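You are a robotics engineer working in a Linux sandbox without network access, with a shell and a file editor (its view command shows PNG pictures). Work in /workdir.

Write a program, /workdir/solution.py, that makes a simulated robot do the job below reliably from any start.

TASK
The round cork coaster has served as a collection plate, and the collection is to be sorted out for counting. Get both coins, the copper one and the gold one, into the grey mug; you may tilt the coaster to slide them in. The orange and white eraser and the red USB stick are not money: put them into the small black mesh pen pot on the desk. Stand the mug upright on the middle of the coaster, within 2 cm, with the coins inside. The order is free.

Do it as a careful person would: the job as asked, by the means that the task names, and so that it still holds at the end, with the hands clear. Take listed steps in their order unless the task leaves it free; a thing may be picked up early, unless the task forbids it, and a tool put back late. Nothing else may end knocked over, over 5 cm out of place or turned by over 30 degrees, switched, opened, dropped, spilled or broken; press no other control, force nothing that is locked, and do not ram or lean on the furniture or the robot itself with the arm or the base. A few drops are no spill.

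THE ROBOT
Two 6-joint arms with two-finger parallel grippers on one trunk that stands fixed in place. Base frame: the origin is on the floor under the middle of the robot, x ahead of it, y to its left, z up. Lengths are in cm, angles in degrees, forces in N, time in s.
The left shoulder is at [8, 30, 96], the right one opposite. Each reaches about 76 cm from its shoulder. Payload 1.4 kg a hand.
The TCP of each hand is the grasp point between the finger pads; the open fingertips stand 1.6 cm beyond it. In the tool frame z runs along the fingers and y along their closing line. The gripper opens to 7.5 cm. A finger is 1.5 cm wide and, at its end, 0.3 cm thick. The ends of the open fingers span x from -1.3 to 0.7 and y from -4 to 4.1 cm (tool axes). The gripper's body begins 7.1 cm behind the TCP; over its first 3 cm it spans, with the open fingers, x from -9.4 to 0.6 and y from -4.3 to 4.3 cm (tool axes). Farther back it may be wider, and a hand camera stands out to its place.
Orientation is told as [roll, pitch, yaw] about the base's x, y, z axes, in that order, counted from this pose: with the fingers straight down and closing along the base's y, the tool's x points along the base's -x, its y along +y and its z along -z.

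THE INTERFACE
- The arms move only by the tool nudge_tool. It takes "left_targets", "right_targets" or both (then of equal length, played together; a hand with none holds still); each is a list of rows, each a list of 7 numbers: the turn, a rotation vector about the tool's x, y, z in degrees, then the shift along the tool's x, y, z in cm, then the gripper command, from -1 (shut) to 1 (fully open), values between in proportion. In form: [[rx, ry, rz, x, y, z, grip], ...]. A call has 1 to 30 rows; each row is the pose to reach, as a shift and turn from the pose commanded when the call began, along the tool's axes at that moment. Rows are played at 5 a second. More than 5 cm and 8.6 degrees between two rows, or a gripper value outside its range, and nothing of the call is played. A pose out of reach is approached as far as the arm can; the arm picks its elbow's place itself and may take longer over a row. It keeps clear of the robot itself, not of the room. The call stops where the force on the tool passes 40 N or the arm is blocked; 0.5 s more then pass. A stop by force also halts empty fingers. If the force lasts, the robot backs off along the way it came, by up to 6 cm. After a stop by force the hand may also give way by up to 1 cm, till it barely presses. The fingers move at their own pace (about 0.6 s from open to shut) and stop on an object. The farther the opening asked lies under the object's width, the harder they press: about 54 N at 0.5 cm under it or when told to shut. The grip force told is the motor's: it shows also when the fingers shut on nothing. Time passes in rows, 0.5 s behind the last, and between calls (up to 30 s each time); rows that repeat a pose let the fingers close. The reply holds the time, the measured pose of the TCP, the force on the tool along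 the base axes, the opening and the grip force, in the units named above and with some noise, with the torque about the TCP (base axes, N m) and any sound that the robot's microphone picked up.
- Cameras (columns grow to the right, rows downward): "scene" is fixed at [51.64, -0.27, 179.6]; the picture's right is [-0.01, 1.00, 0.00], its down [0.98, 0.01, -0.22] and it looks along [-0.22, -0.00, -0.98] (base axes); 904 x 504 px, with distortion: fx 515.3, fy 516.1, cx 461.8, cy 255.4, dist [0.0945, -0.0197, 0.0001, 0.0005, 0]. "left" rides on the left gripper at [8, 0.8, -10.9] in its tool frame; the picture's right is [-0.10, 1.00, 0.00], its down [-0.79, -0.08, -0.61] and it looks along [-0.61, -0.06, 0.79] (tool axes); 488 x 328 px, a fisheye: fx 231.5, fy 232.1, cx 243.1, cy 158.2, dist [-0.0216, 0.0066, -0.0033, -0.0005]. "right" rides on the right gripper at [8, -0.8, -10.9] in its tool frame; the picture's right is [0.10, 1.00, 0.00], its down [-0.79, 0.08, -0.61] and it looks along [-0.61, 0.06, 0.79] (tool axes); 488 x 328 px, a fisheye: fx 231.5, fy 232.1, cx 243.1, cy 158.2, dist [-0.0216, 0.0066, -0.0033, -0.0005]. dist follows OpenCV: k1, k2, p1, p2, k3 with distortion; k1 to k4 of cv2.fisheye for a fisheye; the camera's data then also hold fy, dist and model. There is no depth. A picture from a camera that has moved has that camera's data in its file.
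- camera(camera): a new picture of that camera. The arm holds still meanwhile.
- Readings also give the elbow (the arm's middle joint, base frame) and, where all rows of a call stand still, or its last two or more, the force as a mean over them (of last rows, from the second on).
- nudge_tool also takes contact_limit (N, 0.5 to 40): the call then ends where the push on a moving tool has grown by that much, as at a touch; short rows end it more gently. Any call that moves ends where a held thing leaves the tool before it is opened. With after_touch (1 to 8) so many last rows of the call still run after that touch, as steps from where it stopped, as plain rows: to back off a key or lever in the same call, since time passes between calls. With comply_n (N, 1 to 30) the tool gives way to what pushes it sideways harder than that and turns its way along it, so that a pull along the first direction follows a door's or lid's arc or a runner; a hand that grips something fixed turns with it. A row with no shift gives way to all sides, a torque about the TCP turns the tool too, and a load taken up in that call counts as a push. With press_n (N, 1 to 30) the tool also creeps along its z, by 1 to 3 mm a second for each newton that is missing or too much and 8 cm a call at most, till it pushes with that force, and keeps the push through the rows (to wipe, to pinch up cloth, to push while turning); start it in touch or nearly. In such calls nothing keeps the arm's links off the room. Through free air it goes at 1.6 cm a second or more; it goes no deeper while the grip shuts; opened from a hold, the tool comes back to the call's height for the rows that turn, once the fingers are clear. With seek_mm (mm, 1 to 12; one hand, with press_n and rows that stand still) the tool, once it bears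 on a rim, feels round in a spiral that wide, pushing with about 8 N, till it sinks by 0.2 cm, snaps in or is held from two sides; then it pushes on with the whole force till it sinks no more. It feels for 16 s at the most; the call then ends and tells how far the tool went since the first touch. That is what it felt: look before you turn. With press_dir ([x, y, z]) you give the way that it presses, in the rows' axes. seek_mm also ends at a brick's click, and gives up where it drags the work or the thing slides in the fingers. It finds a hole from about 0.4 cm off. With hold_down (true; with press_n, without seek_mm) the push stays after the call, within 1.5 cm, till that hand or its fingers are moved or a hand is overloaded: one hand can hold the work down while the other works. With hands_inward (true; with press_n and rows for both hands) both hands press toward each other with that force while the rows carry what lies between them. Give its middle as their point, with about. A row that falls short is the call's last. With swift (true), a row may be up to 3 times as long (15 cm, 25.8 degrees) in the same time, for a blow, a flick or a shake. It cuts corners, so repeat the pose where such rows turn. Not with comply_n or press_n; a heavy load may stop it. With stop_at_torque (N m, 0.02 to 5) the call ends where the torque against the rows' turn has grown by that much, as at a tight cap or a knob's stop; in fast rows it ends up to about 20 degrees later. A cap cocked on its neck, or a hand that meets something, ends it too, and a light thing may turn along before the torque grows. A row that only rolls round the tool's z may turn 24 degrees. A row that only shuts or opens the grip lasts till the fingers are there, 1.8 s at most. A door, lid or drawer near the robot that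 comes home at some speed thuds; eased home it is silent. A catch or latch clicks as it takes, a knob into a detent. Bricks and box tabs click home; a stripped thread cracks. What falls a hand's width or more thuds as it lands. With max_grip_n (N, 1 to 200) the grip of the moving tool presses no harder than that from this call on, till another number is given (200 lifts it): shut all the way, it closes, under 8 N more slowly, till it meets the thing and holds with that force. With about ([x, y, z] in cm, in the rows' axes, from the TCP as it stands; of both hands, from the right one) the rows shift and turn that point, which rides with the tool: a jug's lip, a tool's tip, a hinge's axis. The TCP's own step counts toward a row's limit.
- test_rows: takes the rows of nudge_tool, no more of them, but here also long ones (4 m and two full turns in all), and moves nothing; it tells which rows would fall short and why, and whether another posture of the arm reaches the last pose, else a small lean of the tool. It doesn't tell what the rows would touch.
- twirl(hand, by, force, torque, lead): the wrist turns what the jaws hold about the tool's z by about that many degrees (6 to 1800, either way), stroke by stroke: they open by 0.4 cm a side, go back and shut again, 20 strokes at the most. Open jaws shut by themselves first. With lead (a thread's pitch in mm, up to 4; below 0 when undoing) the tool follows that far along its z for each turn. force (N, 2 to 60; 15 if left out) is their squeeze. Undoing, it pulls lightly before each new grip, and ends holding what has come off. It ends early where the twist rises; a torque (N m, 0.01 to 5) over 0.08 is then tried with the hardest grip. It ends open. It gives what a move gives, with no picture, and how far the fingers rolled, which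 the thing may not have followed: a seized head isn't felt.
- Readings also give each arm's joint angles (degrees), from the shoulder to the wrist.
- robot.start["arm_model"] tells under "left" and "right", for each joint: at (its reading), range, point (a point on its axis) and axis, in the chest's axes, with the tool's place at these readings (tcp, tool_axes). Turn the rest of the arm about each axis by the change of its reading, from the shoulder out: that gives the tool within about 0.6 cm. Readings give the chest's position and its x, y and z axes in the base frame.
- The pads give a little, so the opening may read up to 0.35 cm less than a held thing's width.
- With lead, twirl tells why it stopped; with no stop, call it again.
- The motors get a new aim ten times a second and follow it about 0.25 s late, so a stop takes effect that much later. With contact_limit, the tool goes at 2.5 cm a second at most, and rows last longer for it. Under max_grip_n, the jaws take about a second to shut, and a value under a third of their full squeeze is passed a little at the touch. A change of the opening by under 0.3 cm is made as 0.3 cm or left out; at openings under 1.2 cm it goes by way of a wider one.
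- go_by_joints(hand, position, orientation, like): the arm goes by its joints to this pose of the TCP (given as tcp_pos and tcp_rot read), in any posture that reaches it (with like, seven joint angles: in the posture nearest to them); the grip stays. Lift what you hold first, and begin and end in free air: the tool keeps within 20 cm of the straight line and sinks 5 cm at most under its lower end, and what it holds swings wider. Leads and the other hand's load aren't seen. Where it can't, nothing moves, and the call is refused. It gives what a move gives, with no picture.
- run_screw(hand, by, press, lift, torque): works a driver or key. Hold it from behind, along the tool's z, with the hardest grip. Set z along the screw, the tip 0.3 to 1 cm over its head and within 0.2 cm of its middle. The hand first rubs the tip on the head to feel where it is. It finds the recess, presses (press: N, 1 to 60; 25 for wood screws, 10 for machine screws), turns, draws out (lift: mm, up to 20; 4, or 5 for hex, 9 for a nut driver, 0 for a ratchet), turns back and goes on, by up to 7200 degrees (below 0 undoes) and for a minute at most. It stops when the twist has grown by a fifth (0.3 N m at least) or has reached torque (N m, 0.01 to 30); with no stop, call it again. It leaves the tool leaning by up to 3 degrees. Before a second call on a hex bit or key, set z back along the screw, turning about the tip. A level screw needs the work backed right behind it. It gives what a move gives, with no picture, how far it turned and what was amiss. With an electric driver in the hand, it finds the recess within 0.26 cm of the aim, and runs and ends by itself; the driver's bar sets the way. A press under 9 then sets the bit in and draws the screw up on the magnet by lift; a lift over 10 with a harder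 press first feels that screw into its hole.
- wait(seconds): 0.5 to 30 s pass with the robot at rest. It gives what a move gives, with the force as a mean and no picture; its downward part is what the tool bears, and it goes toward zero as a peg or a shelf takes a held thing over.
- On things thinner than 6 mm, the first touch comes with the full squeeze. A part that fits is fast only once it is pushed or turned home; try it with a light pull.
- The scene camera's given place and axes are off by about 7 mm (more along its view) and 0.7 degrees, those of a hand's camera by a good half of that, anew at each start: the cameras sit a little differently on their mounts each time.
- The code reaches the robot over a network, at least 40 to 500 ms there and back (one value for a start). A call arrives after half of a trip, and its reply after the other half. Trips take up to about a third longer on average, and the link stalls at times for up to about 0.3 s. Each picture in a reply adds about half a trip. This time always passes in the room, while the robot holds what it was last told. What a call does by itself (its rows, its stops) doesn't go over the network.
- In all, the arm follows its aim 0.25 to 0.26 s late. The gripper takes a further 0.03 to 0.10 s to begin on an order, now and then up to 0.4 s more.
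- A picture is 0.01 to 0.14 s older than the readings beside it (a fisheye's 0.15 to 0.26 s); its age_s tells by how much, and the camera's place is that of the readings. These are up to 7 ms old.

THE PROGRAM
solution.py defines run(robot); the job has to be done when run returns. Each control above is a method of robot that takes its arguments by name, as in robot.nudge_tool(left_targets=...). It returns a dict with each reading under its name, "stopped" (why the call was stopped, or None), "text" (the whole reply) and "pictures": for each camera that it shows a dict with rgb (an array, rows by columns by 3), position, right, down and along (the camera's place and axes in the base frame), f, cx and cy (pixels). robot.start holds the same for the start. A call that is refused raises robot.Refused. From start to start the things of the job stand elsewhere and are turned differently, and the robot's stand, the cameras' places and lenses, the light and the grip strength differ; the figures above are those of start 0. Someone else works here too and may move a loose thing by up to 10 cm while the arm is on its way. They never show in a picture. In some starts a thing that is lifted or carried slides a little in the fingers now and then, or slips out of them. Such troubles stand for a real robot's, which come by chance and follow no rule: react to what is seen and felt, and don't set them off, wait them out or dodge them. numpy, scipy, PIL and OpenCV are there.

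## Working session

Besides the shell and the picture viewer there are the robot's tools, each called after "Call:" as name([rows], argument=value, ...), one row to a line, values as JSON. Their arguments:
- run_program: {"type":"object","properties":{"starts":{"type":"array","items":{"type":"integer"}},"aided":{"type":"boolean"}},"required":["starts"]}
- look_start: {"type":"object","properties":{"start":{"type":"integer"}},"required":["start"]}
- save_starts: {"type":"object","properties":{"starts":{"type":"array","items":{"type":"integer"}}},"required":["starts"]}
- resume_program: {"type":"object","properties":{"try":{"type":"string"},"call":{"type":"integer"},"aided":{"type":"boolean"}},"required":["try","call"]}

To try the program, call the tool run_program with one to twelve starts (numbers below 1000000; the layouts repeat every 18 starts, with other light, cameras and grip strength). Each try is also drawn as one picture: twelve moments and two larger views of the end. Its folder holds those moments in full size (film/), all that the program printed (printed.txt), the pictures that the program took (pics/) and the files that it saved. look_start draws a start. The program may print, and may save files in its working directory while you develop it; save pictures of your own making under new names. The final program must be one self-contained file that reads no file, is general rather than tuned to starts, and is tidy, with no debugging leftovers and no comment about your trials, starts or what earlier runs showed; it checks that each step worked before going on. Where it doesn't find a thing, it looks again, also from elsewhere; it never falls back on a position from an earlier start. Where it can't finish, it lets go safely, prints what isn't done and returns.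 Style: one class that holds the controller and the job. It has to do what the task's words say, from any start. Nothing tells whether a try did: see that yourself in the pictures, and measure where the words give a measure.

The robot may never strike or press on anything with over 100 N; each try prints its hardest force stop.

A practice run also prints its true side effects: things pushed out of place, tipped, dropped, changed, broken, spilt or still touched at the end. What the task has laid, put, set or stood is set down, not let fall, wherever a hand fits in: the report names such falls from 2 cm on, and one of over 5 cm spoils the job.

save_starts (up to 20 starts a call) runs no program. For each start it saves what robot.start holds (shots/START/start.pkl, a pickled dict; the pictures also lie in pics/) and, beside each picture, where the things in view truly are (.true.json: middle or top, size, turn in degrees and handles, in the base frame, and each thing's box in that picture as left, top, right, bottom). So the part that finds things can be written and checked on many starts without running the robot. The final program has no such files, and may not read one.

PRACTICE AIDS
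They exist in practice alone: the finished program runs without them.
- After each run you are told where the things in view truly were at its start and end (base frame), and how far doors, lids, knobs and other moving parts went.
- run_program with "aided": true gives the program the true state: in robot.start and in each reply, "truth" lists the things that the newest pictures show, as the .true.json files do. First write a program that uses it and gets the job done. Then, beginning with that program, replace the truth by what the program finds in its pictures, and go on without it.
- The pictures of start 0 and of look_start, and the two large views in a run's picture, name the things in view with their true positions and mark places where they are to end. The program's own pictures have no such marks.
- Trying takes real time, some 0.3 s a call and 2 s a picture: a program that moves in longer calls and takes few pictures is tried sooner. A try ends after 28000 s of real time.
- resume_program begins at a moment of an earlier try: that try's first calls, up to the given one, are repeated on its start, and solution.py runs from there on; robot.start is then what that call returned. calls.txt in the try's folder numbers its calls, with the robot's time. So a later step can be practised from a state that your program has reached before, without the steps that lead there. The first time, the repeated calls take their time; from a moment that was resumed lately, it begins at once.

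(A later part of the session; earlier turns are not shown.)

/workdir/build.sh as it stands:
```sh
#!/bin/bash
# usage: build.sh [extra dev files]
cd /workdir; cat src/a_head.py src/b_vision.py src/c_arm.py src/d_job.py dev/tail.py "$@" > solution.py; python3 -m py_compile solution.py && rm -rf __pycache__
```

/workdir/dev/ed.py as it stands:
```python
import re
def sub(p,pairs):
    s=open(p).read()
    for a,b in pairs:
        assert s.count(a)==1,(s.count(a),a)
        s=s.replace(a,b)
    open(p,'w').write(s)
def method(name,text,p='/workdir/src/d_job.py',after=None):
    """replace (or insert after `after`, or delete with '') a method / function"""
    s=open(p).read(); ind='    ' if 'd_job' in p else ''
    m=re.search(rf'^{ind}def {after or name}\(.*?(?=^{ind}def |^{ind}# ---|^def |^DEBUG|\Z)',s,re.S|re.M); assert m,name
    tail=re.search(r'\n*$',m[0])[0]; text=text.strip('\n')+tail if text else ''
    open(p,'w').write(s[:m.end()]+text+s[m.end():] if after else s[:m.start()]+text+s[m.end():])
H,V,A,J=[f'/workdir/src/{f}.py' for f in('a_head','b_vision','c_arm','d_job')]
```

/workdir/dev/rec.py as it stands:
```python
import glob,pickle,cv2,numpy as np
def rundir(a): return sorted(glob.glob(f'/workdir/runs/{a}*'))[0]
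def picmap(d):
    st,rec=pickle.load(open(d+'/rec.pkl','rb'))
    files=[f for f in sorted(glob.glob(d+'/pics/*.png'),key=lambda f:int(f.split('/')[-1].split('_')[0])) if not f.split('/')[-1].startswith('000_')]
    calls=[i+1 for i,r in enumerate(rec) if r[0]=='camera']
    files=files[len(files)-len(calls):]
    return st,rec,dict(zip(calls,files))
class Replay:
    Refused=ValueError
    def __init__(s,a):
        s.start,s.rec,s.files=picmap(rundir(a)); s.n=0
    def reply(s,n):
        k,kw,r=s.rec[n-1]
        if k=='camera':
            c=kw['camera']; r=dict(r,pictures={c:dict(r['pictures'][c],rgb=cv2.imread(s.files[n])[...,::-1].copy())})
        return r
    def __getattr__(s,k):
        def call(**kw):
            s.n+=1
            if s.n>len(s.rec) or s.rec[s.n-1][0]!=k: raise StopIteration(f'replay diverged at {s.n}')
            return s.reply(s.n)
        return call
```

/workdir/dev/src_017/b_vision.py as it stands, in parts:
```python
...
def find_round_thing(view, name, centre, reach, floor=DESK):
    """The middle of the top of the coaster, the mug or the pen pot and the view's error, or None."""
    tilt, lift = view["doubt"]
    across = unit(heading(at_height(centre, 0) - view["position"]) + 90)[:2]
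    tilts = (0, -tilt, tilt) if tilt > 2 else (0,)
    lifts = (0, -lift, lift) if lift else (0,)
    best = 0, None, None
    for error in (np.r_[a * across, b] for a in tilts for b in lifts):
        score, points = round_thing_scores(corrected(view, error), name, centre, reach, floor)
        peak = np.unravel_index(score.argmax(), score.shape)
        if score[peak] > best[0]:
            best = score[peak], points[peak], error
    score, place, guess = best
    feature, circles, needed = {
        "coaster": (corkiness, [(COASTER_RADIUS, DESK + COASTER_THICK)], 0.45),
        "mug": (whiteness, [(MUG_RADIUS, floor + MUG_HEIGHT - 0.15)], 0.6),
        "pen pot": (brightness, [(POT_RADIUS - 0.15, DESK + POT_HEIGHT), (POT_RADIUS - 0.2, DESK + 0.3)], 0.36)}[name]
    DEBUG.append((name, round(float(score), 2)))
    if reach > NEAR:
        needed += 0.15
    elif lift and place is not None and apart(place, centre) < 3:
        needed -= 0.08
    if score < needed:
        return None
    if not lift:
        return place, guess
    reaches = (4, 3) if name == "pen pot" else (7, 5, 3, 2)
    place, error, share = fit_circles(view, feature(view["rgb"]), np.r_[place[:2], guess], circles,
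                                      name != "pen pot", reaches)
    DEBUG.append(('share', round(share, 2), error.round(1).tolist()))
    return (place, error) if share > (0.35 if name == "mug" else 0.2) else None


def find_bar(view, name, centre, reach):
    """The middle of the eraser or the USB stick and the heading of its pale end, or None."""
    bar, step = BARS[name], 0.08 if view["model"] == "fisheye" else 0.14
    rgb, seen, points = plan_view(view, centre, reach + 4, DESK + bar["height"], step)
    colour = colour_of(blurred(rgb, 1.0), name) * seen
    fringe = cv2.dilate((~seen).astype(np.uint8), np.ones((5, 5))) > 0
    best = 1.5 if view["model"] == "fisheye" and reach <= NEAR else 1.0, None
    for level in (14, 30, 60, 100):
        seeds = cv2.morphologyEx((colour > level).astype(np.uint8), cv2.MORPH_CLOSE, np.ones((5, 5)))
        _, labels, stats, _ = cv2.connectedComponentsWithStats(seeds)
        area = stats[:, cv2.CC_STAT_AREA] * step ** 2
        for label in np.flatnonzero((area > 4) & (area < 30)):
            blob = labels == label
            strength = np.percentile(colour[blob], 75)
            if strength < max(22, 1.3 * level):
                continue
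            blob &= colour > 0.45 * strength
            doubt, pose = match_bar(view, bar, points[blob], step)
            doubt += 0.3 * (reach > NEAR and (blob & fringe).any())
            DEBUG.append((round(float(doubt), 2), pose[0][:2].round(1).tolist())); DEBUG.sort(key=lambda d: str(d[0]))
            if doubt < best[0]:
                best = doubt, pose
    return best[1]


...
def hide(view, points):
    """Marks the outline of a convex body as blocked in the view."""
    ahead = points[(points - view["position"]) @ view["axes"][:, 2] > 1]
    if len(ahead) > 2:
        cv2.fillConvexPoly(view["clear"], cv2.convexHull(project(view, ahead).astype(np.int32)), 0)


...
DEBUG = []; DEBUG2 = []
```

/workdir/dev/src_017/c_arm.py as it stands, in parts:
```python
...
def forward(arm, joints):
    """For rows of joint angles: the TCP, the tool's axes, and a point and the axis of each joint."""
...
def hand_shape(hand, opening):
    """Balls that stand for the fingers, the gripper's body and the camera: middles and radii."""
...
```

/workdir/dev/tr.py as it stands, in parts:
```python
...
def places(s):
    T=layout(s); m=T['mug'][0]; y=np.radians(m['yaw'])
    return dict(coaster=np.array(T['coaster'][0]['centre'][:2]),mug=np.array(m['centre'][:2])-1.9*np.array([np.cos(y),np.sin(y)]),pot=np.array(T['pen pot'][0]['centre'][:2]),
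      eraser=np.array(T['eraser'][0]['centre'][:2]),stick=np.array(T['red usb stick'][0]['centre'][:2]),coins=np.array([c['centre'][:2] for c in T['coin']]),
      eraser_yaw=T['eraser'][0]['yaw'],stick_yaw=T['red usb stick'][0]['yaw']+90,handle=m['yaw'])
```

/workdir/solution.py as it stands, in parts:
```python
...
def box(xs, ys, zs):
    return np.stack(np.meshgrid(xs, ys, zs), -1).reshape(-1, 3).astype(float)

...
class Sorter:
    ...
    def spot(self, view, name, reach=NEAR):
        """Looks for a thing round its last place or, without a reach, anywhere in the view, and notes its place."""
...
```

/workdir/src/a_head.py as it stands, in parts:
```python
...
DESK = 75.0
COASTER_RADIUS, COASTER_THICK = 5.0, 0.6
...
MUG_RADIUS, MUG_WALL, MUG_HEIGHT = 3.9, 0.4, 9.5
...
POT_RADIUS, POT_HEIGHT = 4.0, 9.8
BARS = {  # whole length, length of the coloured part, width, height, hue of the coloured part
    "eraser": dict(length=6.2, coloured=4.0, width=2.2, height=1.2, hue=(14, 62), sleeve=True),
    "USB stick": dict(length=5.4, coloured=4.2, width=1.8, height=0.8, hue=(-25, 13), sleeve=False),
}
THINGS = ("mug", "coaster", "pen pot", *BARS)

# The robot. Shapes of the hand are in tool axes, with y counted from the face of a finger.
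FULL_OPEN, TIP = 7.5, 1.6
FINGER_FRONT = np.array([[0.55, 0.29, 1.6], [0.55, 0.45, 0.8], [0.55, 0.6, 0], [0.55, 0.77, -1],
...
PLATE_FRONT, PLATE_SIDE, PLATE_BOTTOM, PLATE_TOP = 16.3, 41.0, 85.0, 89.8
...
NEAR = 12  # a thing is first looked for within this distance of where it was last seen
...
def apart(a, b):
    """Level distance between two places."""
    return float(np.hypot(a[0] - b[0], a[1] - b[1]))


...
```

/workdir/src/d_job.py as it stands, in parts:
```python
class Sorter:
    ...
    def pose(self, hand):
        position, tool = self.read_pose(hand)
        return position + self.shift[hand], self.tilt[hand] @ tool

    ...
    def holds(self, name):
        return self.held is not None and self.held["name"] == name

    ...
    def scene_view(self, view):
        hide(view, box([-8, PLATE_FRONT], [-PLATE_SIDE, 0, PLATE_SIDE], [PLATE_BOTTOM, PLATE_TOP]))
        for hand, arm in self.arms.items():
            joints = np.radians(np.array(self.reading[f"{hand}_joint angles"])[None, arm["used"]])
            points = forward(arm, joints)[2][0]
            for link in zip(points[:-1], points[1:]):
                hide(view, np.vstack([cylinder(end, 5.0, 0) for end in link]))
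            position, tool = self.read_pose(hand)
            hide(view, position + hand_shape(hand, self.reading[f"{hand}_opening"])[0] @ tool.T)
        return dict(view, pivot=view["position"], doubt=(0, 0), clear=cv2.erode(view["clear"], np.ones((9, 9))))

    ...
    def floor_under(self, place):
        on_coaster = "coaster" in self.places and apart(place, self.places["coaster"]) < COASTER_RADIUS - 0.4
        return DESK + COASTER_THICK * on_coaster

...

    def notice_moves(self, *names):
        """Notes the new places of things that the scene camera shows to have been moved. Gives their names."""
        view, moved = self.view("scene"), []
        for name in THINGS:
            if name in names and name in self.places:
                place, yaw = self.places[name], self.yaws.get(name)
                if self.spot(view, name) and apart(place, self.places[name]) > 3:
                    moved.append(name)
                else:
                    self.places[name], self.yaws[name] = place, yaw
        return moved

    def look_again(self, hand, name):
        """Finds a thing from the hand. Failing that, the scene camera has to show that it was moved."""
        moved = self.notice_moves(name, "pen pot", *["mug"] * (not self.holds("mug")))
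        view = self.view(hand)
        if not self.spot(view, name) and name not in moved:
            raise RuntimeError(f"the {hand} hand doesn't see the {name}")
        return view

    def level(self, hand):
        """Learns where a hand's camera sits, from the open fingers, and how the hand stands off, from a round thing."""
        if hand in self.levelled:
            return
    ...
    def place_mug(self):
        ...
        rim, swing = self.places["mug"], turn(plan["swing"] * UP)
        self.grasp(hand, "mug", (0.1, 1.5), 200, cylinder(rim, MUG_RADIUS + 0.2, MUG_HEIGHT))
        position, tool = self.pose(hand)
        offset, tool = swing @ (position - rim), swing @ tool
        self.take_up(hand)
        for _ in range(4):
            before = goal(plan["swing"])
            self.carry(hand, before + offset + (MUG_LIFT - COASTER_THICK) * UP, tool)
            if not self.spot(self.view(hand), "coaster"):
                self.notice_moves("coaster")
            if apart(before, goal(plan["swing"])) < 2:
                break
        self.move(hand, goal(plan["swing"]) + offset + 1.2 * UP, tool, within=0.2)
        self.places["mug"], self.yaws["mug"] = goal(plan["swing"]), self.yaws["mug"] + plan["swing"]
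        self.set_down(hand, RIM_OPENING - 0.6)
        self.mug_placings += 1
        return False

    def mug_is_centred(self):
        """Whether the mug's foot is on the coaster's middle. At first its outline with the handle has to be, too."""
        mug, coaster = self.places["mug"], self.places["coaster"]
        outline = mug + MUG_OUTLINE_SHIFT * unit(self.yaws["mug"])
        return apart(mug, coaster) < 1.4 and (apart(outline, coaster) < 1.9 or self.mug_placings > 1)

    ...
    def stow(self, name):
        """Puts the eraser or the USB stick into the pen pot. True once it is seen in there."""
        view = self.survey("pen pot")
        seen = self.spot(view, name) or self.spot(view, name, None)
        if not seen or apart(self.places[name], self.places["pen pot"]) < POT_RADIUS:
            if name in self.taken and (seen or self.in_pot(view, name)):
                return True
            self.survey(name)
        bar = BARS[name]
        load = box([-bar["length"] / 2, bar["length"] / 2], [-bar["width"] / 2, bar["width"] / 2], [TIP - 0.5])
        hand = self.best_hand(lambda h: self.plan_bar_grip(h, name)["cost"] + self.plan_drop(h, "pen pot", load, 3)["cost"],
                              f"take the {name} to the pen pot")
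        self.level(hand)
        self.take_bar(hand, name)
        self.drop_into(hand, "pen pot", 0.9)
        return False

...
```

```bash
cd /workdir && ./lg 018_start11 | cut -c1-150 | awk '$1<40 || $1>118'
```

```text
1 <scene> mug: [35.2,10.6,84.5] 310.00 [(mug,0.9)]
1 <scene> coaster: [23.2,26.2,75.6]  [(coaster,0.96)]
1 <scene> pen pot: [55.0,-8.8,84.8]  [(pen pot,0.6)]
8 <right> mug: [35.2,10.6,84.5] 310.00 sh[-1.6,2.2,-0.7] [(mug,0.88),(share,0.86,[0.7,1.3,-0.7])]
12 <right> mug: [35.2,10.6,84.5] 310.00 sh[-1.6,2.5,-0.7] [(mug,0.86),(share,0.88,[0.3,-0.4,-0.0])]
12 levelled [-1.6,2.5,-0.7] [1.0,0.8,0.0] [('[0.1,-0.1,0.0]','0.66'),('[0.2,-0.1,-0.1]','0.53'),('[0.1,-0.1,-0.0]','0.43')]
12 move_coin
22 <left> coaster: [23.2,26.2,75.6]  sh[-1.5,3.6,-0.4] [(coaster,0.95),(share,1.0,[1.7,2.5,-0.4])]
22 levelled [-1.5,3.6,-0.4] [1.7,2.5,0.0] [('[0.7,0.5,-0.3]','0.61'),('[0.6,0.5,-0.4]','0.61')]
26 <left> coaster: [23.2,26.2,75.6]  sh[-1.5,3.7,-0.4] [(coaster,0.95),(share,1.0,[0.5,0.5,-0.1])]
26 spot_coins <left> [23.2,26.2,75.6] 4.50 => ([24.0,28.2,75.7],[21.5,24.9,75.7])  [(peak,0.67,[24.0,28.2]),(peak,0.32,[21.5,24.9])]
26 pinch left [24.0,28.2,75.7]
35 <left> coaster 6: [23.2,26.2,75.6]  sh[-1.2,2.9,-0.5] [(coaster,0.95),(share,0.87,[0.0,1.4,-0.1])]
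35 spot_coins <left> [24.0,28.2,75.7] 1.90 => ([23.9,28.2,75.7])  [(peak,0.74,[23.9,28.2])]
35 straddle left coin {[23.9,28.2,77.2] left cost=0.12 y69/l-0/r0} f slack=(0.30,0.45)
121 carry left [27.0,26.0,85.3] y-114/l22/r-0
133 <left> coaster: [23.2,26.4,75.6]  sh[-1.7,2.4,-0.8] [(coaster,0.94),(share,0.56,[0.1,0.2,0.4])]
136 set_down left 3.00
140 place_mug
144 <scene> mug: [24.3,27.2,85.1] 260.00 [(mug,0.85)]
148 <left> mug: [24.3,27.2,85.1] 260.00 sh[-1.1,3.5,-1.0] [(mug,0.82),(share,0.89,[-1.4,0.1,-0.2])]
152 grasp left mug (0.10,1.50) 200 <(72,3)>
153 take_up left
156 carry left [27.0,25.6,85.4] y81/l23/r0
160 <left> coaster: [23.2,26.2,75.6]  sh[-1.2,4.1,-0.7] [(coaster,0.9),(share,0.5,[-0.3,-0.2,0.3])]
162 set_down left 3.00
166 place_mug
170 <scene> mug: [24.5,25.4,85.1] 270.00 [(mug,0.85)]
170 stow eraser
171 <scene> eraser: [51.2,4.9,75.6] 160.00 [(0.52,[51.2,4.9])]
175 <right> eraser: [51.2,4.9,75.6] 167.00 sh[-0.5,2.6,-0.7] [(0.74,[50.1,4.7])]
186 <right> eraser: [51.2,4.9,75.6] 169.00 sh[-0.4,2.5,-0.7] [(0.71,[51.2,4.9])]
186 straddle right eraser {[50.8,5.0,76.7] width=2.20 right cost=0.69 y-11/l24/r-0} f (1.00,1.10)
191 <right> eraser 4: [51.2,4.9,75.6] 172.00 sh[-0.9,2.7,-0.3] [(0.72,[51.7,4.8])]
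191 => None  [(high,-0.47,[-0.19,-0.08])]
192 grasp right eraser (0.80,3.00) 25 <(12,3)>
195 drop_into right pen pot 0.90
199 <right> pen pot: [55.0,-8.8,84.8]  sh[-1.4,2.5,-0.2] [(pen pot,0.55),(share,0.48,[1.7,-0.0,0.1])]
199 => None  [(1.2,[52.0,4.5]),(1.21,[52.0,4.5]),(2.14,[47.3,8.5])]
205 stow eraser
208 <scene> eraser: [55.5,-8.8,75.6] 201.00 [(0.59,[55.5,-8.8])]
208 stow USB stick
209 <scene> USB stick: [41.3,-9.1,75.4] 58.00 [(0.34,[41.3,-9.1])]
211 notice_moves USB stick pen pot mug => (pen pot)  [(0.32,[41.3,-9.1]),(0.39,[41.3,-9.1]),(mug,0.85)]
213 <right> USB stick: [41.3,-9.1,75.4] 64.00 sh[-1.1,2.0,-0.2] [(0.34,[41.0,-8.6])]
213 !!! RuntimeError('the right arm has no way to take the USB stick')
213 stow USB stick
221 <right> USB stick: [41.3,-9.1,75.4] 63.00 sh[-1.0,2.1,-0.2] [(0.46,[41.2,-9.2])]
232 <right> USB stick: [41.3,-9.1,75.4] 63.00 sh[-1.8,2.1,-0.2] [(0.6,[42.1,-9.1])]
232 straddle right USB stick {[41.2,-9.3,76.7] width=1.80 right cost=0.00 y63/l12/r0} f (1.00,1.10)
239 <right> USB stick 4: [41.3,-9.1,75.4] 62.00 sh[-1.8,2.2,-0.1] [(0.67,[41.4,-9.3])]
239 => None  [(high,-0.1,[0.41,0.13])]
240 grasp right USB stick (0.40,2.60) 25 <(12,3)>
243 drop_into right pen pot 0.90
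248 <right> pen pot: [54.8,-9.0,84.8]  sh[-2.1,2.3,0.2] [(pen pot,0.39),(share,0.51,[-1.2,1.1,0.2])]
248 => None  [(0.79,[40.8,-9.1]),(0.81,[40.8,-9.1])]
253 stow USB stick
256 <scene> USB stick: NO  [(1.31,[56.9,-9.0])]
256 <scene> USB stick None: NO  [(1.24,[57.1,-7.9])]
256 in_pot <scene> USB stick
256 => True  [(area,np.float64(8.4))]
256 place_mug
```

```bash
cd /workdir && cat > dev/mugs.py <<'EOF'
import glob,re,numpy as np,sys
np.set_printoptions(precision=1,suppress=True,floatmode='fixed',sign=' ')
V=lambda s:np.array([float(x) for x in s.split(',')])
u=lambda d:np.array([np.cos(np.radians(d)),np.sin(np.radians(d))])
rows=[]
for f in sorted(glob.glob('/workdir/runs/*/log.txt')):
    if f<'/workdir/runs/'+(sys.argv[1] if len(sys.argv)>1 else '016'): continue
    L=open(f).read().split('\n'); st=None; sh={}; co=None; pos={}
    for l in L:
        m=re.search(r'spot <(left|right)> (\w+).*=> True \[(.*?)\] *([\d.]*) *sh\[(.*?)\]',l)
        if m: sh[m[1]]=V(m[5]); 
        if m and m[2]=='mug': mug=V(m[3]); yaw=float(m[4])
        if m and m[2]=='coaster': co=V(m[3])
        m=re.search(r'spot <scene> coaster.*=> True \[(.*?)\]',l)
        if m and not (st and st.get('rel') is not None): co=V(m[1])
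        m=re.search(r'\. ([lr]) \d+r.*-> \[(.*?)\] \[(.*?)\]',l)
        if m: p,r=V(m[2]),V(m[3])
        m=re.search(r'grasp (\w+) mug',l)
        if m: st=dict(h=m[1],sh0=sh[m[1]].copy(),p0=p,r0=r,mug=mug,yaw=yaw)
        if st and '!!!' in l: st=None
        if st and 'set_down' in l: st['pre']=p; st['rpre']=r; st['sh1']=sh[st['h']].copy(); st['co']=co
        if st and 'release' in l and 'pre' in st: st['rel']=p; st['rrel']=r; st['k']=0
        elif st and 'rel' in st and 'after' not in st and ' -> ' in l: st['after']=p
        m=re.search(r'spot <scene> mug.*=> True \[(.*?)\] ([\d.]+)',l)
        if m and st and 'rel' in st:
            new=V(m[1])[:2]; y=float(m[2]); sw=st['rrel'][2]-st['r0'][2]
            goal=st['co'][:2]-0.63*u(st['yaw']+sw)
            R=np.array([u(sw),u(sw+90)]).T; off=R@((st['p0']+st['sh0']-st['mug'])[:2])
            T=np.array([u(st['rrel'][2]),u(st['rrel'][2]+90)]); side=np.sign(-(T@off)[1]); T[1]*=side
            err=new-goal; dsh=(st['sh1']-st['sh0'])[:2]; aim=(st['pre']+st['sh1'])[:2]-off-goal; dr=(st['rel']-st['pre'])[:2]; af=(st['after']-st['rel'])[:2]
            print(f.split('/')[-2].ljust(12),st['h'][0],'err',T@err,'dshift',T@dsh,'aim',T@aim,'drift',T@dr,'after',T@af,'resid',T@(err-aim-dr),'drot',st['rrel']-st['r0'])
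            rows.append(np.r_[T@err,T@dsh,T@aim,T@dr,T@af]); st=None
A=np.array(rows); np.set_printoptions(precision=2)
print(A.mean(0),A.std(0))
for k in(0,1):
    X=np.c_[A[:,2+k::2],np.ones(len(A))]; c=np.linalg.lstsq(X,A[:,k],rcond=None)[0]; print(c,(A[:,k]-X@c).std())
EOF
python3 dev/mugs.py 013; ./sheet 018_start11 211 133 160
```

```text
013_start1   l err [-0.1 -0.4] dshift [ 0.4  0.6] aim [-0.0  0.0] drift [ 0.0 -0.1] after [ 0.0  0.0] resid [-0.1 -0.3] drot [  1.0   0.1 -25.2]
013_start4   l err [ 0.6  0.3] dshift [-0.3  0.5] aim [ 0.1 -0.0] drift [ 0.2  0.1] after [ 0.4  0.2] resid [ 0.3  0.3] drot [-0.6 -0.2  0.0]
013_start5   l err [-0.2  0.2] dshift [ 0.1  0.3] aim [-0.1 -0.1] drift [ 0.0  0.1] after [ 0.4  0.5] resid [-0.1  0.2] drot [ 0.2  0.1  0.0]
013_start6   l err [ 0.1 -0.4] dshift [ 0.4 -0.3] aim [ 0.0 -0.1] drift [-0.0 -0.1] after [ 0.1 -0.0] resid [ 0.1 -0.2] drot [  1.8   0.2 -50.7]
013_start7   l err [ 0.2 -0.0] dshift [-0.1 -0.4] aim [-0.0 -0.1] drift [ 0.3  0.0] after [ 0.6  0.3] resid [-0.1  0.0] drot [  0.5   0.3 -25.2]
016_start12  l err [-0.1  0.2] dshift [ 0.2 -0.2] aim [ 0.1  0.0] drift [ 0.2  0.1] after [ 0.5  0.7] resid [-0.3  0.0] drot [-0.4 -0.3  0.1]
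016_start13  l err [-0.1 -0.2] dshift [-0.2 -0.2] aim [-0.0 -0.2] drift [ 0.0  0.0] after [-0.0 -0.1] resid [-0.1  0.0] drot [ -1.1  -1.3 -24.7]
016_start15  l err [ 0.3  0.8] dshift [ 0.3 -0.9] aim [ 0.0 -0.0] drift [ 0.3  0.6] after [ 0.3  0.7] resid [-0.0  0.2] drot [-0.6 -0.4  0.2]
016_start16  l err [ 0.5  0.2] dshift [-0.1  0.0] aim [-0.2 -0.2] drift [ 0.3  0.1] after [ 0.5  0.2] resid [ 0.4  0.3] drot [  0.3  -0.8 -25.2]
016_start3   l err [-0.0  0.0] dshift [ 0.4 -0.3] aim [-0.2 -0.1] drift [ 0.5 -0.1] after [ 0.7 -0.0] resid [-0.4  0.2] drot [  1.1  -1.1 -25.8]
016_start6   l err [ 0.0  0.0] dshift [ 0.5  0.2] aim [ 0.0  0.1] drift [ 0.0 -0.1] after [ 0.0  0.0] resid [-0.0  0.0] drot [  1.6  -0.7 -25.6]
017_start10  r err [ 2.0 -0.1] dshift [-0.1 -0.3] aim [ 0.1 -0.1] drift [ 0.3  0.1] after [ 0.4  0.7] resid [ 1.6 -0.1] drot [-0.8 -0.9  0.2]
017_start10  r err [-1.0 -0.6] dshift [ 0.9  0.9] aim [ 0.0  0.1] drift [ 0.1  0.4] after [ 0.6  0.7] resid [-1.1 -1.1] drot [-1.3 -1.5  0.6]
017_start11  l err [-0.7 -1.7] dshift [ 1.0  0.2] aim [ 0.1  0.1] drift [-0.2 -0.6] after [ 0.0  0.0] resid [-0.5 -1.3] drot [  2.2   3.0 -25.9]
017_start11  l err [-0.6  0.1] dshift [ 0.0  0.0] aim [-0.1  0.3] drift [-0.1 -0.2] after [ 0.2  0.1] resid [-0.5  0.0] drot [-0.6  0.1  0.1]
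017_start17  l err [-0.3  0.3] dshift [ 0.5 -0.3] aim [ 0.1  0.0] drift [ 0.1  0.0] after [ 0.7  0.5] resid [-0.5  0.3] drot [-0.7 -0.4 -0.3]
018_start10  l err [-0.3 -0.4] dshift [ 0.1 -0.2] aim [-0.0 -0.1] drift [ 0.0  0.1] after [ 0.1 -0.1] resid [-0.3 -0.4] drot [-0.5 -0.1  0.0]
018_start11  l err [-0.6 -0.8] dshift [ 1.2  0.2] aim [-0.5 -0.2] drift [-0.0 -0.4] after [ 0.0  0.1] resid [-0.1 -0.1] drot [  6.6   4.6 -52.3]
018_start11  l err [-1.3 -1.3] dshift [ 0.6  0.2] aim [ 0.1  0.2] drift [-0.2 -0.6] after [-0.0  0.1] resid [-1.1 -0.9] drot [ 0.1 -0.1 -0.2]
018_start14  r err [ 0.2 -0.4] dshift [ 0.0  0.0] aim [ 0.0  0.1] drift [ 0.1 -0.3] after [ 0.1  0.0] resid [ 0.0 -0.2] drot [-0.4 -0.2 25.4]
018_start17  l err [-0.0  0.0] dshift [ 0.3 -0.2] aim [ 0.1 -0.1] drift [ 0.2  0.1] after [ 0.6  0.3] resid [-0.3 -0.0] drot [-0.4 -0.4  0.3]
[-0.07 -0.20  0.29 -0.01 -0.02 -0.02  0.10 -0.03  0.29  0.23] [ 0.65  0.56  0.39  0.38  0.13  0.14  0.17  0.28  0.26  0.28]
[-0.50  1.05  2.84 -0.82  0.06] 0.4151252294079794
[-0.31  0.20  1.56 -0.19 -0.10] 0.33875595636701644
```

View /workdir/dev/v.png

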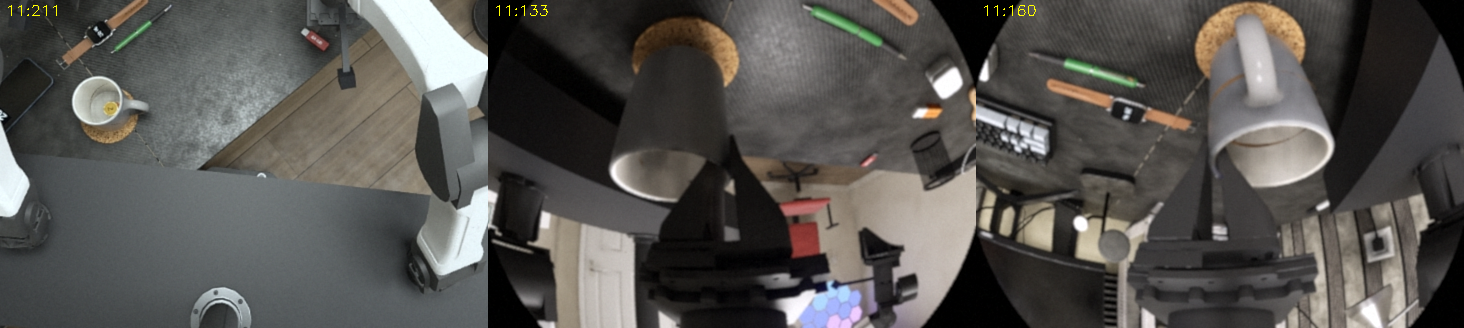

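```bash
cd /workdir && grep -h -c notice_moves runs/01[2-8]*/log.txt | paste -sd+ | bc; grep 'notice_moves.*=> ([a-zA-Z]' runs/01[2-8]*/log.txt | cut -c1-200; cat > dev/t6.py <<'EOF'
# replay a run up to a call, with its own code, and hand the Sorter and the view to the present code
import sys,io,contextlib; sys.path.insert(0,'/workdir/dev')
from rec import *
def upto(run,n):
    R=Replay(run); G={}; exec(open(rundir(run)+'/solution.py').read().split('# emulated slips')[0],G); S=G['Sorter']; f=S.view; box={}
    class Stop(BaseException): pass
    def g(self,c):
        v=f(self,c)
        if R.n>=n: box.update(S=self,v=v); raise Stop
        return v
    S.view=g
    try:
        with contextlib.redirect_stdout(io.StringIO()): G['run'](R,'/tmp/replay.txt')
    except Stop: pass
    N={}; exec(''.join(open(f'/workdir/src/{f}.py').read() for f in('a_head','b_vision','c_arm','d_job')),N)
    s=N['Sorter'](R); s.__dict__.update(box['S'].__dict__)
    return N,s,box['v']
if __name__=='__main__':
    N,s,v=upto(sys.argv[1],int(sys.argv[2])); name=sys.argv[3]; old=s.places[name]
    print(old,s.spot(v,name),s.places[name],N['DEBUG'])
    im=np.clip(v['rgb']*1.3,0,255).astype(np.uint8).copy(); im[v['clear']<.5]=im[v['clear']<.5]//2+np.uint8([40,0,0])
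    for c,col in((old,(0,255,0)),(s.places[name],(255,255,0))):
        for p in N['project'](v,N['cylinder'](c,3.9,9.5)): cv2.circle(im,p.astype(int).tolist(),1,col,-1)
    cv2.imwrite('/workdir/dev/v.png',im[...,::-1])
EOF
python3 dev/t6.py 018_start11 211 'pen pot'
```

```text
runs/012_start2/log.txt:[  6    10]     notice_moves mug pen pot mug => (mug)  [(mug, 0.62), (pen pot, 0.66)]
runs/013_start1/log.txt:[  6     8]     notice_moves mug pen pot mug => (mug)  [(mug, 0.88), (pen pot, 0.62)]
runs/013_start4/log.txt:[  7     9]     notice_moves coaster pen pot mug => (mug)  [(mug, 0.7), (coaster, 0.26), (pen pot, 0.57)]
runs/016_start15/log.txt:[173   208]     notice_moves eraser pen pot mug => (eraser)  [(0.85, [47.7, -7.9]), (0.85, [47.7, -7.9]), (0.87, [47.7, -7.9])]
runs/017_start11/log.txt:[165   205]     notice_moves USB stick pen pot mug => (pen pot)  [(0.3, [41.3, -9.1]), (0.41, [41.3, -9.1]), (mug, 0.88)]
runs/017_start17/log.txt:[  6     7]     notice_moves mug pen pot mug => (mug)  [(mug, 0.68), (pen pot, 0.68)]
runs/017_start17/log.txt:[ 10    10]     notice_moves mug pen pot mug => (mug)  [(mug, 0.72), (pen pot, 0.67)]
runs/018_start10/log.txt:[135   199]     notice_moves eraser pen pot mug => (eraser)  [(0.85, [73.3, -9.2]), (0.86, [73.3, -9.2]), (mug, 0.86)]
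runs/018_start11/log.txt:[211   268]     notice_moves USB stick pen pot mug => (pen pot)  [(0.32, [41.3, -9.1]), (0.39, [41.3, -9.1]), (mug, 0.85)]
runs/018_start17/log.txt:[  6     7]     notice_moves mug pen pot mug => (mug)  [(mug, 0.69), (pen pot, 0.68)]
[54.8 -9.  84.8] True [ 42.4 -10.4  84.8] [('pen pot', 0.42)]bash: bc: command not found
```

View /workdir/dev/v.png

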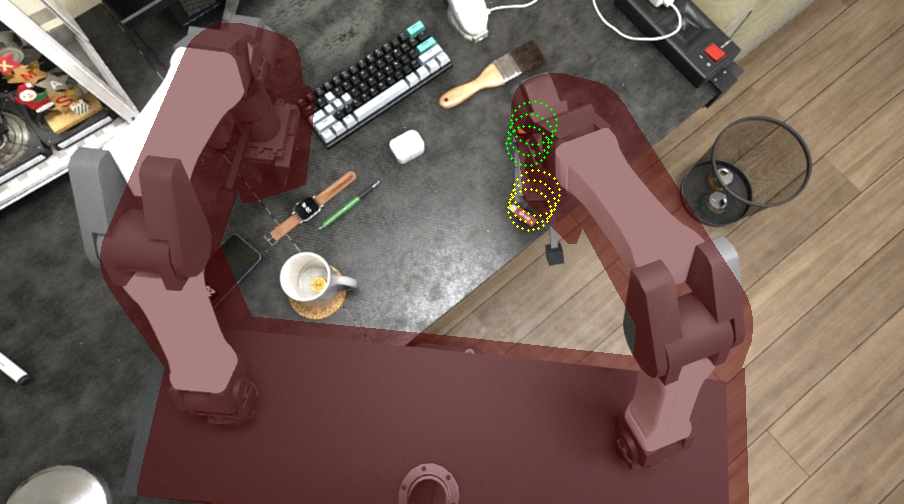

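```bash
cd /workdir && cat > /tmp/e.py <<'EOF'
import sys; sys.path.insert(0,'/workdir/dev')
from ed import *
sub(V,[('''    score, place, guess = best
    feature, circles, needed = {
        "coaster": (corkiness, [(COASTER_RADIUS, DESK + COASTER_THICK)], 0.45),
        "mug": (whiteness, [(MUG_RADIUS, floor + MUG_HEIGHT - 0.15)], 0.6),
        "pen pot": (brightness, [(POT_RADIUS - 0.15, DESK + POT_HEIGHT), (POT_RADIUS - 0.2, DESK + 0.3)], 0.36)}[name]
    DEBUG.append((name, round(float(score), 2)))
    if reach > NEAR:
        needed += 0.15
    elif lift and place is not None and apart(place, centre) < 3:
        needed -= 0.08
    if score < needed:
        return None
    if not lift:
        return place, guess
''','''    score, place, guess = best
    DEBUG.append((name, round(float(score), 2)))
    in_place, moved, anywhere = LEAST_SCORES[name]
    if score < (anywhere if reach > NEAR else moved if apart(place, centre) > 3 else in_place - 0.08 * (lift > 0)):
        return None
    if not lift:
        return place, guess
    feature, circles = {
        "coaster": (corkiness, [(COASTER_RADIUS, DESK + COASTER_THICK)]),
        "mug": (whiteness, [(MUG_RADIUS, floor + MUG_HEIGHT - 0.15)]),
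        "pen pot": (brightness, [(POT_RADIUS - 0.15, DESK + POT_HEIGHT), (POT_RADIUS - 0.2, DESK + 0.3)])}[name]
'''),("best = 0, None, None","best = 0, centre, None"),
("doubt += 0.3 * (reach > NEAR and (blob & fringe).any())","doubt += 0.3 * (apart(pose[0], centre) > 3 and (blob & fringe).any())  # it may be part of something else")])
sub(H,[('''THINGS = ("mug", "coaster", "pen pot", *BARS)
''','''THINGS = ("mug", "coaster", "pen pot", *BARS)
LEAST_SCORES = {  # the match that a round thing needs at its last place, near it, and anywhere else
    "coaster": (0.45, 0.45, 0.6), "mug": (0.6, 0.6, 0.75), "pen pot": (0.36, 0.46, 0.51)}
''')])
method('look_again','''
    def look_again(self, hand, name):
        """Finds a thing from the hand; failing that, the scene camera has to show it moved. Minds the tall things."""
        view = self.view(hand)
        seen = self.spot(view, name)
        tall = {"pen pot"} if self.holds("mug") else {"pen pot", "mug"}
        moved = self.notice_moves(tall - {name} if seen else tall | {name})
        if not seen and name not in moved:
            raise RuntimeError(f"the {hand} hand doesn't see the {name}")
        return view
''')
sub(J,[("def notice_moves(self, *names):","def notice_moves(self, names):"),
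('''        hide(view, box([-8, PLATE_FRONT], [-PLATE_SIDE, 0, PLATE_SIDE], [PLATE_BOTTOM, PLATE_TOP]))
''','''        shift = (self.shift["left"] + self.shift["right"]) * [0.4, 0.4, 0]
        hide(view, shift + box([-8, PLATE_FRONT], [-PLATE_SIDE, 0, PLATE_SIDE], [PLATE_BOTTOM, PLATE_TOP]))
'''),
("points = forward(arm, joints)[2][0]","points = shift + forward(arm, joints)[2][0]"),
("hide(view, position + hand_shape(","hide(view, shift + position + hand_shape("),
("seen = self.spot(view, name) or self.spot(view, name, None)","seen = self.spot(view, name, None) or self.spot(view, name)"),
('''            if not self.spot(self.view(hand), "coaster"):
                self.notice_moves("coaster")
            if apart''','''            if self.floor_under(rim) == DESK:
                self.aim_at_coaster(hand)
            if apart'''),
("self.mug_placings > 1","self.mug_placings > 2"),
])
method('aim_at_coaster','''
    def aim_at_coaster(self, hand):
        """Looks for the coaster past the held mug. That view and the one of the mug count alike for the hand's shift."""
        shift = self.shift[hand].copy()
        if not self.spot(self.view(hand), "coaster"):
            self.notice_moves({"coaster"})
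        self.shift[hand][:2] = (self.shift[hand][:2] + shift[:2]) / 2
''',after='place_mug')
EOF
python3 /tmp/e.py && ./build.sh && cat dev/vs.py | head -40; python3 dev/t6.py 018_start11 211 'pen pot'
```

```text
# scene detector test on saved starts, with the arm masks
import sys; sys.path.insert(0,'/workdir/dev')
from pl import *
D={}
for s in range(54):
    S=setup(s); P=dict(S.places); Y=dict(S.yaws); v=S.view('scene'); off=find_round_thing(v,'coaster',P['coaster'],5)[0]-P['coaster']; o=[]
    for n in BARS:
        DEBUG.clear(); r=find_bar(v,n,WORK_MIDDLE,WORK_REACH)
        me=min([d[0] for d in DEBUG if apart(d[1],P[n])<=4.5],default=9); oth=min([d for d in DEBUG if apart(d[1],P[n])>4.5],default=(9,0))
        D.setdefault(n,[]).append((me,oth[0]))
        if me>.8 or oth[0]<1.15: print(s,n,me,oth)
    for n in ('coaster','mug','pen pot'):
        sc,pts=round_thing_scores(v,n,WORK_MIDDLE,WORK_REACH,DESK); d=np.linalg.norm((pts-P[n]-off)[...,:2],axis=-1)
        me,oth,near=sc[d<3].max(),sc[d>9].max(),sc[(d>3)&(d<13)].max()
        D.setdefault(n,[]).append((me,oth,near))
        if me<.55 or oth>.4 and n!='mug' or oth>.62: print(s,n,round(me,2),round(oth,2),pts[d>9][sc[d>9].argmax()].round())
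for n in D: print(n,np.percentile(D[n],[0,5,50,95,100],axis=0).round(2).T.tolist())
[54.8 -9.  84.8] False [54.8 -9.  84.8] [('pen pot', 0.42)]
```

```bash
cd /workdir && time python3 dev/vs.py
```

```text
0 coaster 0.97 0.44 [ 69. -59.  76.]
2 coaster 0.96 0.44 [75. 15. 76.]
4 coaster 0.96 0.42 [52. 30. 76.]
4 mug 0.92 0.65 [ 66. -38.  84.]
8 eraser 0.42 (1.12, [45.4, 23.0])
8 coaster 0.96 0.43 [53. 18. 76.]
9 eraser 0.46 (1.01, [47.2, -24.4])
9 coaster 0.96 0.45 [ 11. -70.  76.]
9 mug 0.67 0.62 [ 56. -64.  84.]
10 pen pot 0.64 0.42 [17.  2. 85.]
11 coaster 0.96 0.43 [45. 29. 76.]
13 pen pot 0.63 0.42 [16.  3. 85.]
14 coaster 0.95 0.41 [75. -2. 76.]
14 pen pot 0.58 0.42 [16. -2. 85.]
15 mug 0.88 0.63 [63. 38. 84.]
16 coaster 0.95 0.49 [ 64. -55.  76.]
17 coaster 0.96 0.4 [75. -0. 76.]
19 eraser 0.45 (1.08, [63.0, -39.9])
19 coaster 0.94 0.41 [ 71. -47.  76.]
19 pen pot 0.57 0.4 [16.  6. 85.]
20 coaster 0.94 0.42 [75. 16. 76.]
22 pen pot 0.65 0.42 [17.  4. 85.]
23 coaster 0.96 0.42 [72.  3. 76.]
23 mug 0.87 0.66 [ 59. -40.  84.]
25 coaster 0.93 0.43 [ 76. -15.  76.]
26 coaster 0.95 0.45 [ 73. -53.  76.]
27 eraser 0.4 (1.09, [48.0, -22.8])
27 mug 0.44 0.58 [69. 44. 84.]
28 pen pot 0.66 0.44 [16. -2. 85.]
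30 coaster 0.94 0.45 [ 70. -59.  76.]
32 coaster 0.97 0.42 [75. -2. 76.]
33 mug 0.85 0.73 [67. 35. 84.]
34 coaster 0.96 0.4 [ 61. -52.  76.]
35 coaster 0.94 0.59 [ 69. -51.  76.]
35 pen pot 0.62 0.41 [38. -1. 85.]
36 eraser 0.4 (1.12, [38.6, 27.0])
38 coaster 0.95 0.48 [76. 27. 76.]
39 USB stick 1.23 (9, 0)
39 pen pot 0.39 0.33 [56. 35. 85.]
40 eraser 0.42 (1.02, [48.9, 24.5])
40 mug 0.88 0.64 [60. 35. 84.]
44 coaster 0.92 0.42 [ 61. -42.  76.]
45 mug 0.44 0.66 [ 61. -33.  84.]
47 coaster 0.95 0.43 [45. 25. 76.]
48 coaster 0.94 0.41 [48. 26. 76.]
49 pen pot 0.65 0.45 [16. -8. 85.]
50 coaster 0.96 0.43 [74. -2. 76.]
51 coaster 0.95 0.41 [ 63. -54.  76.]
53 coaster 0.96 0.43 [75. -5. 76.]
53 mug 0.9 0.68 [60. 37. 84.]
eraser [[0.31, 0.32, 0.42, 0.56, 0.58], [1.01, 1.09, 1.44, 4.15, 9.0]]
USB stick [[0.21, 0.24, 0.3, 0.42, 1.23], [1.97, 6.6, 9.0, 9.0, 9.0]]
coaster [[0.82, 0.93, 0.95, 0.97, 0.97], [0.29, 0.35, 0.39, 0.46, 0.59], [0.17, 0.18, 0.22, 0.3, 0.31]]
mug [[0.44, 0.74, 0.9, 0.93, 0.95], [0.41, 0.43, 0.51, 0.66, 0.73], [0.26, 0.29, 0.37, 0.43, 0.49]]
pen pot [[0.39, 0.58, 0.63, 0.68, 0.7], [0.22, 0.23, 0.31, 0.42, 0.45], [0.13, 0.14, 0.18, 0.23, 0.24]]
real	0m49.139s
user	0m48.413s
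sys	0m2.705s
```

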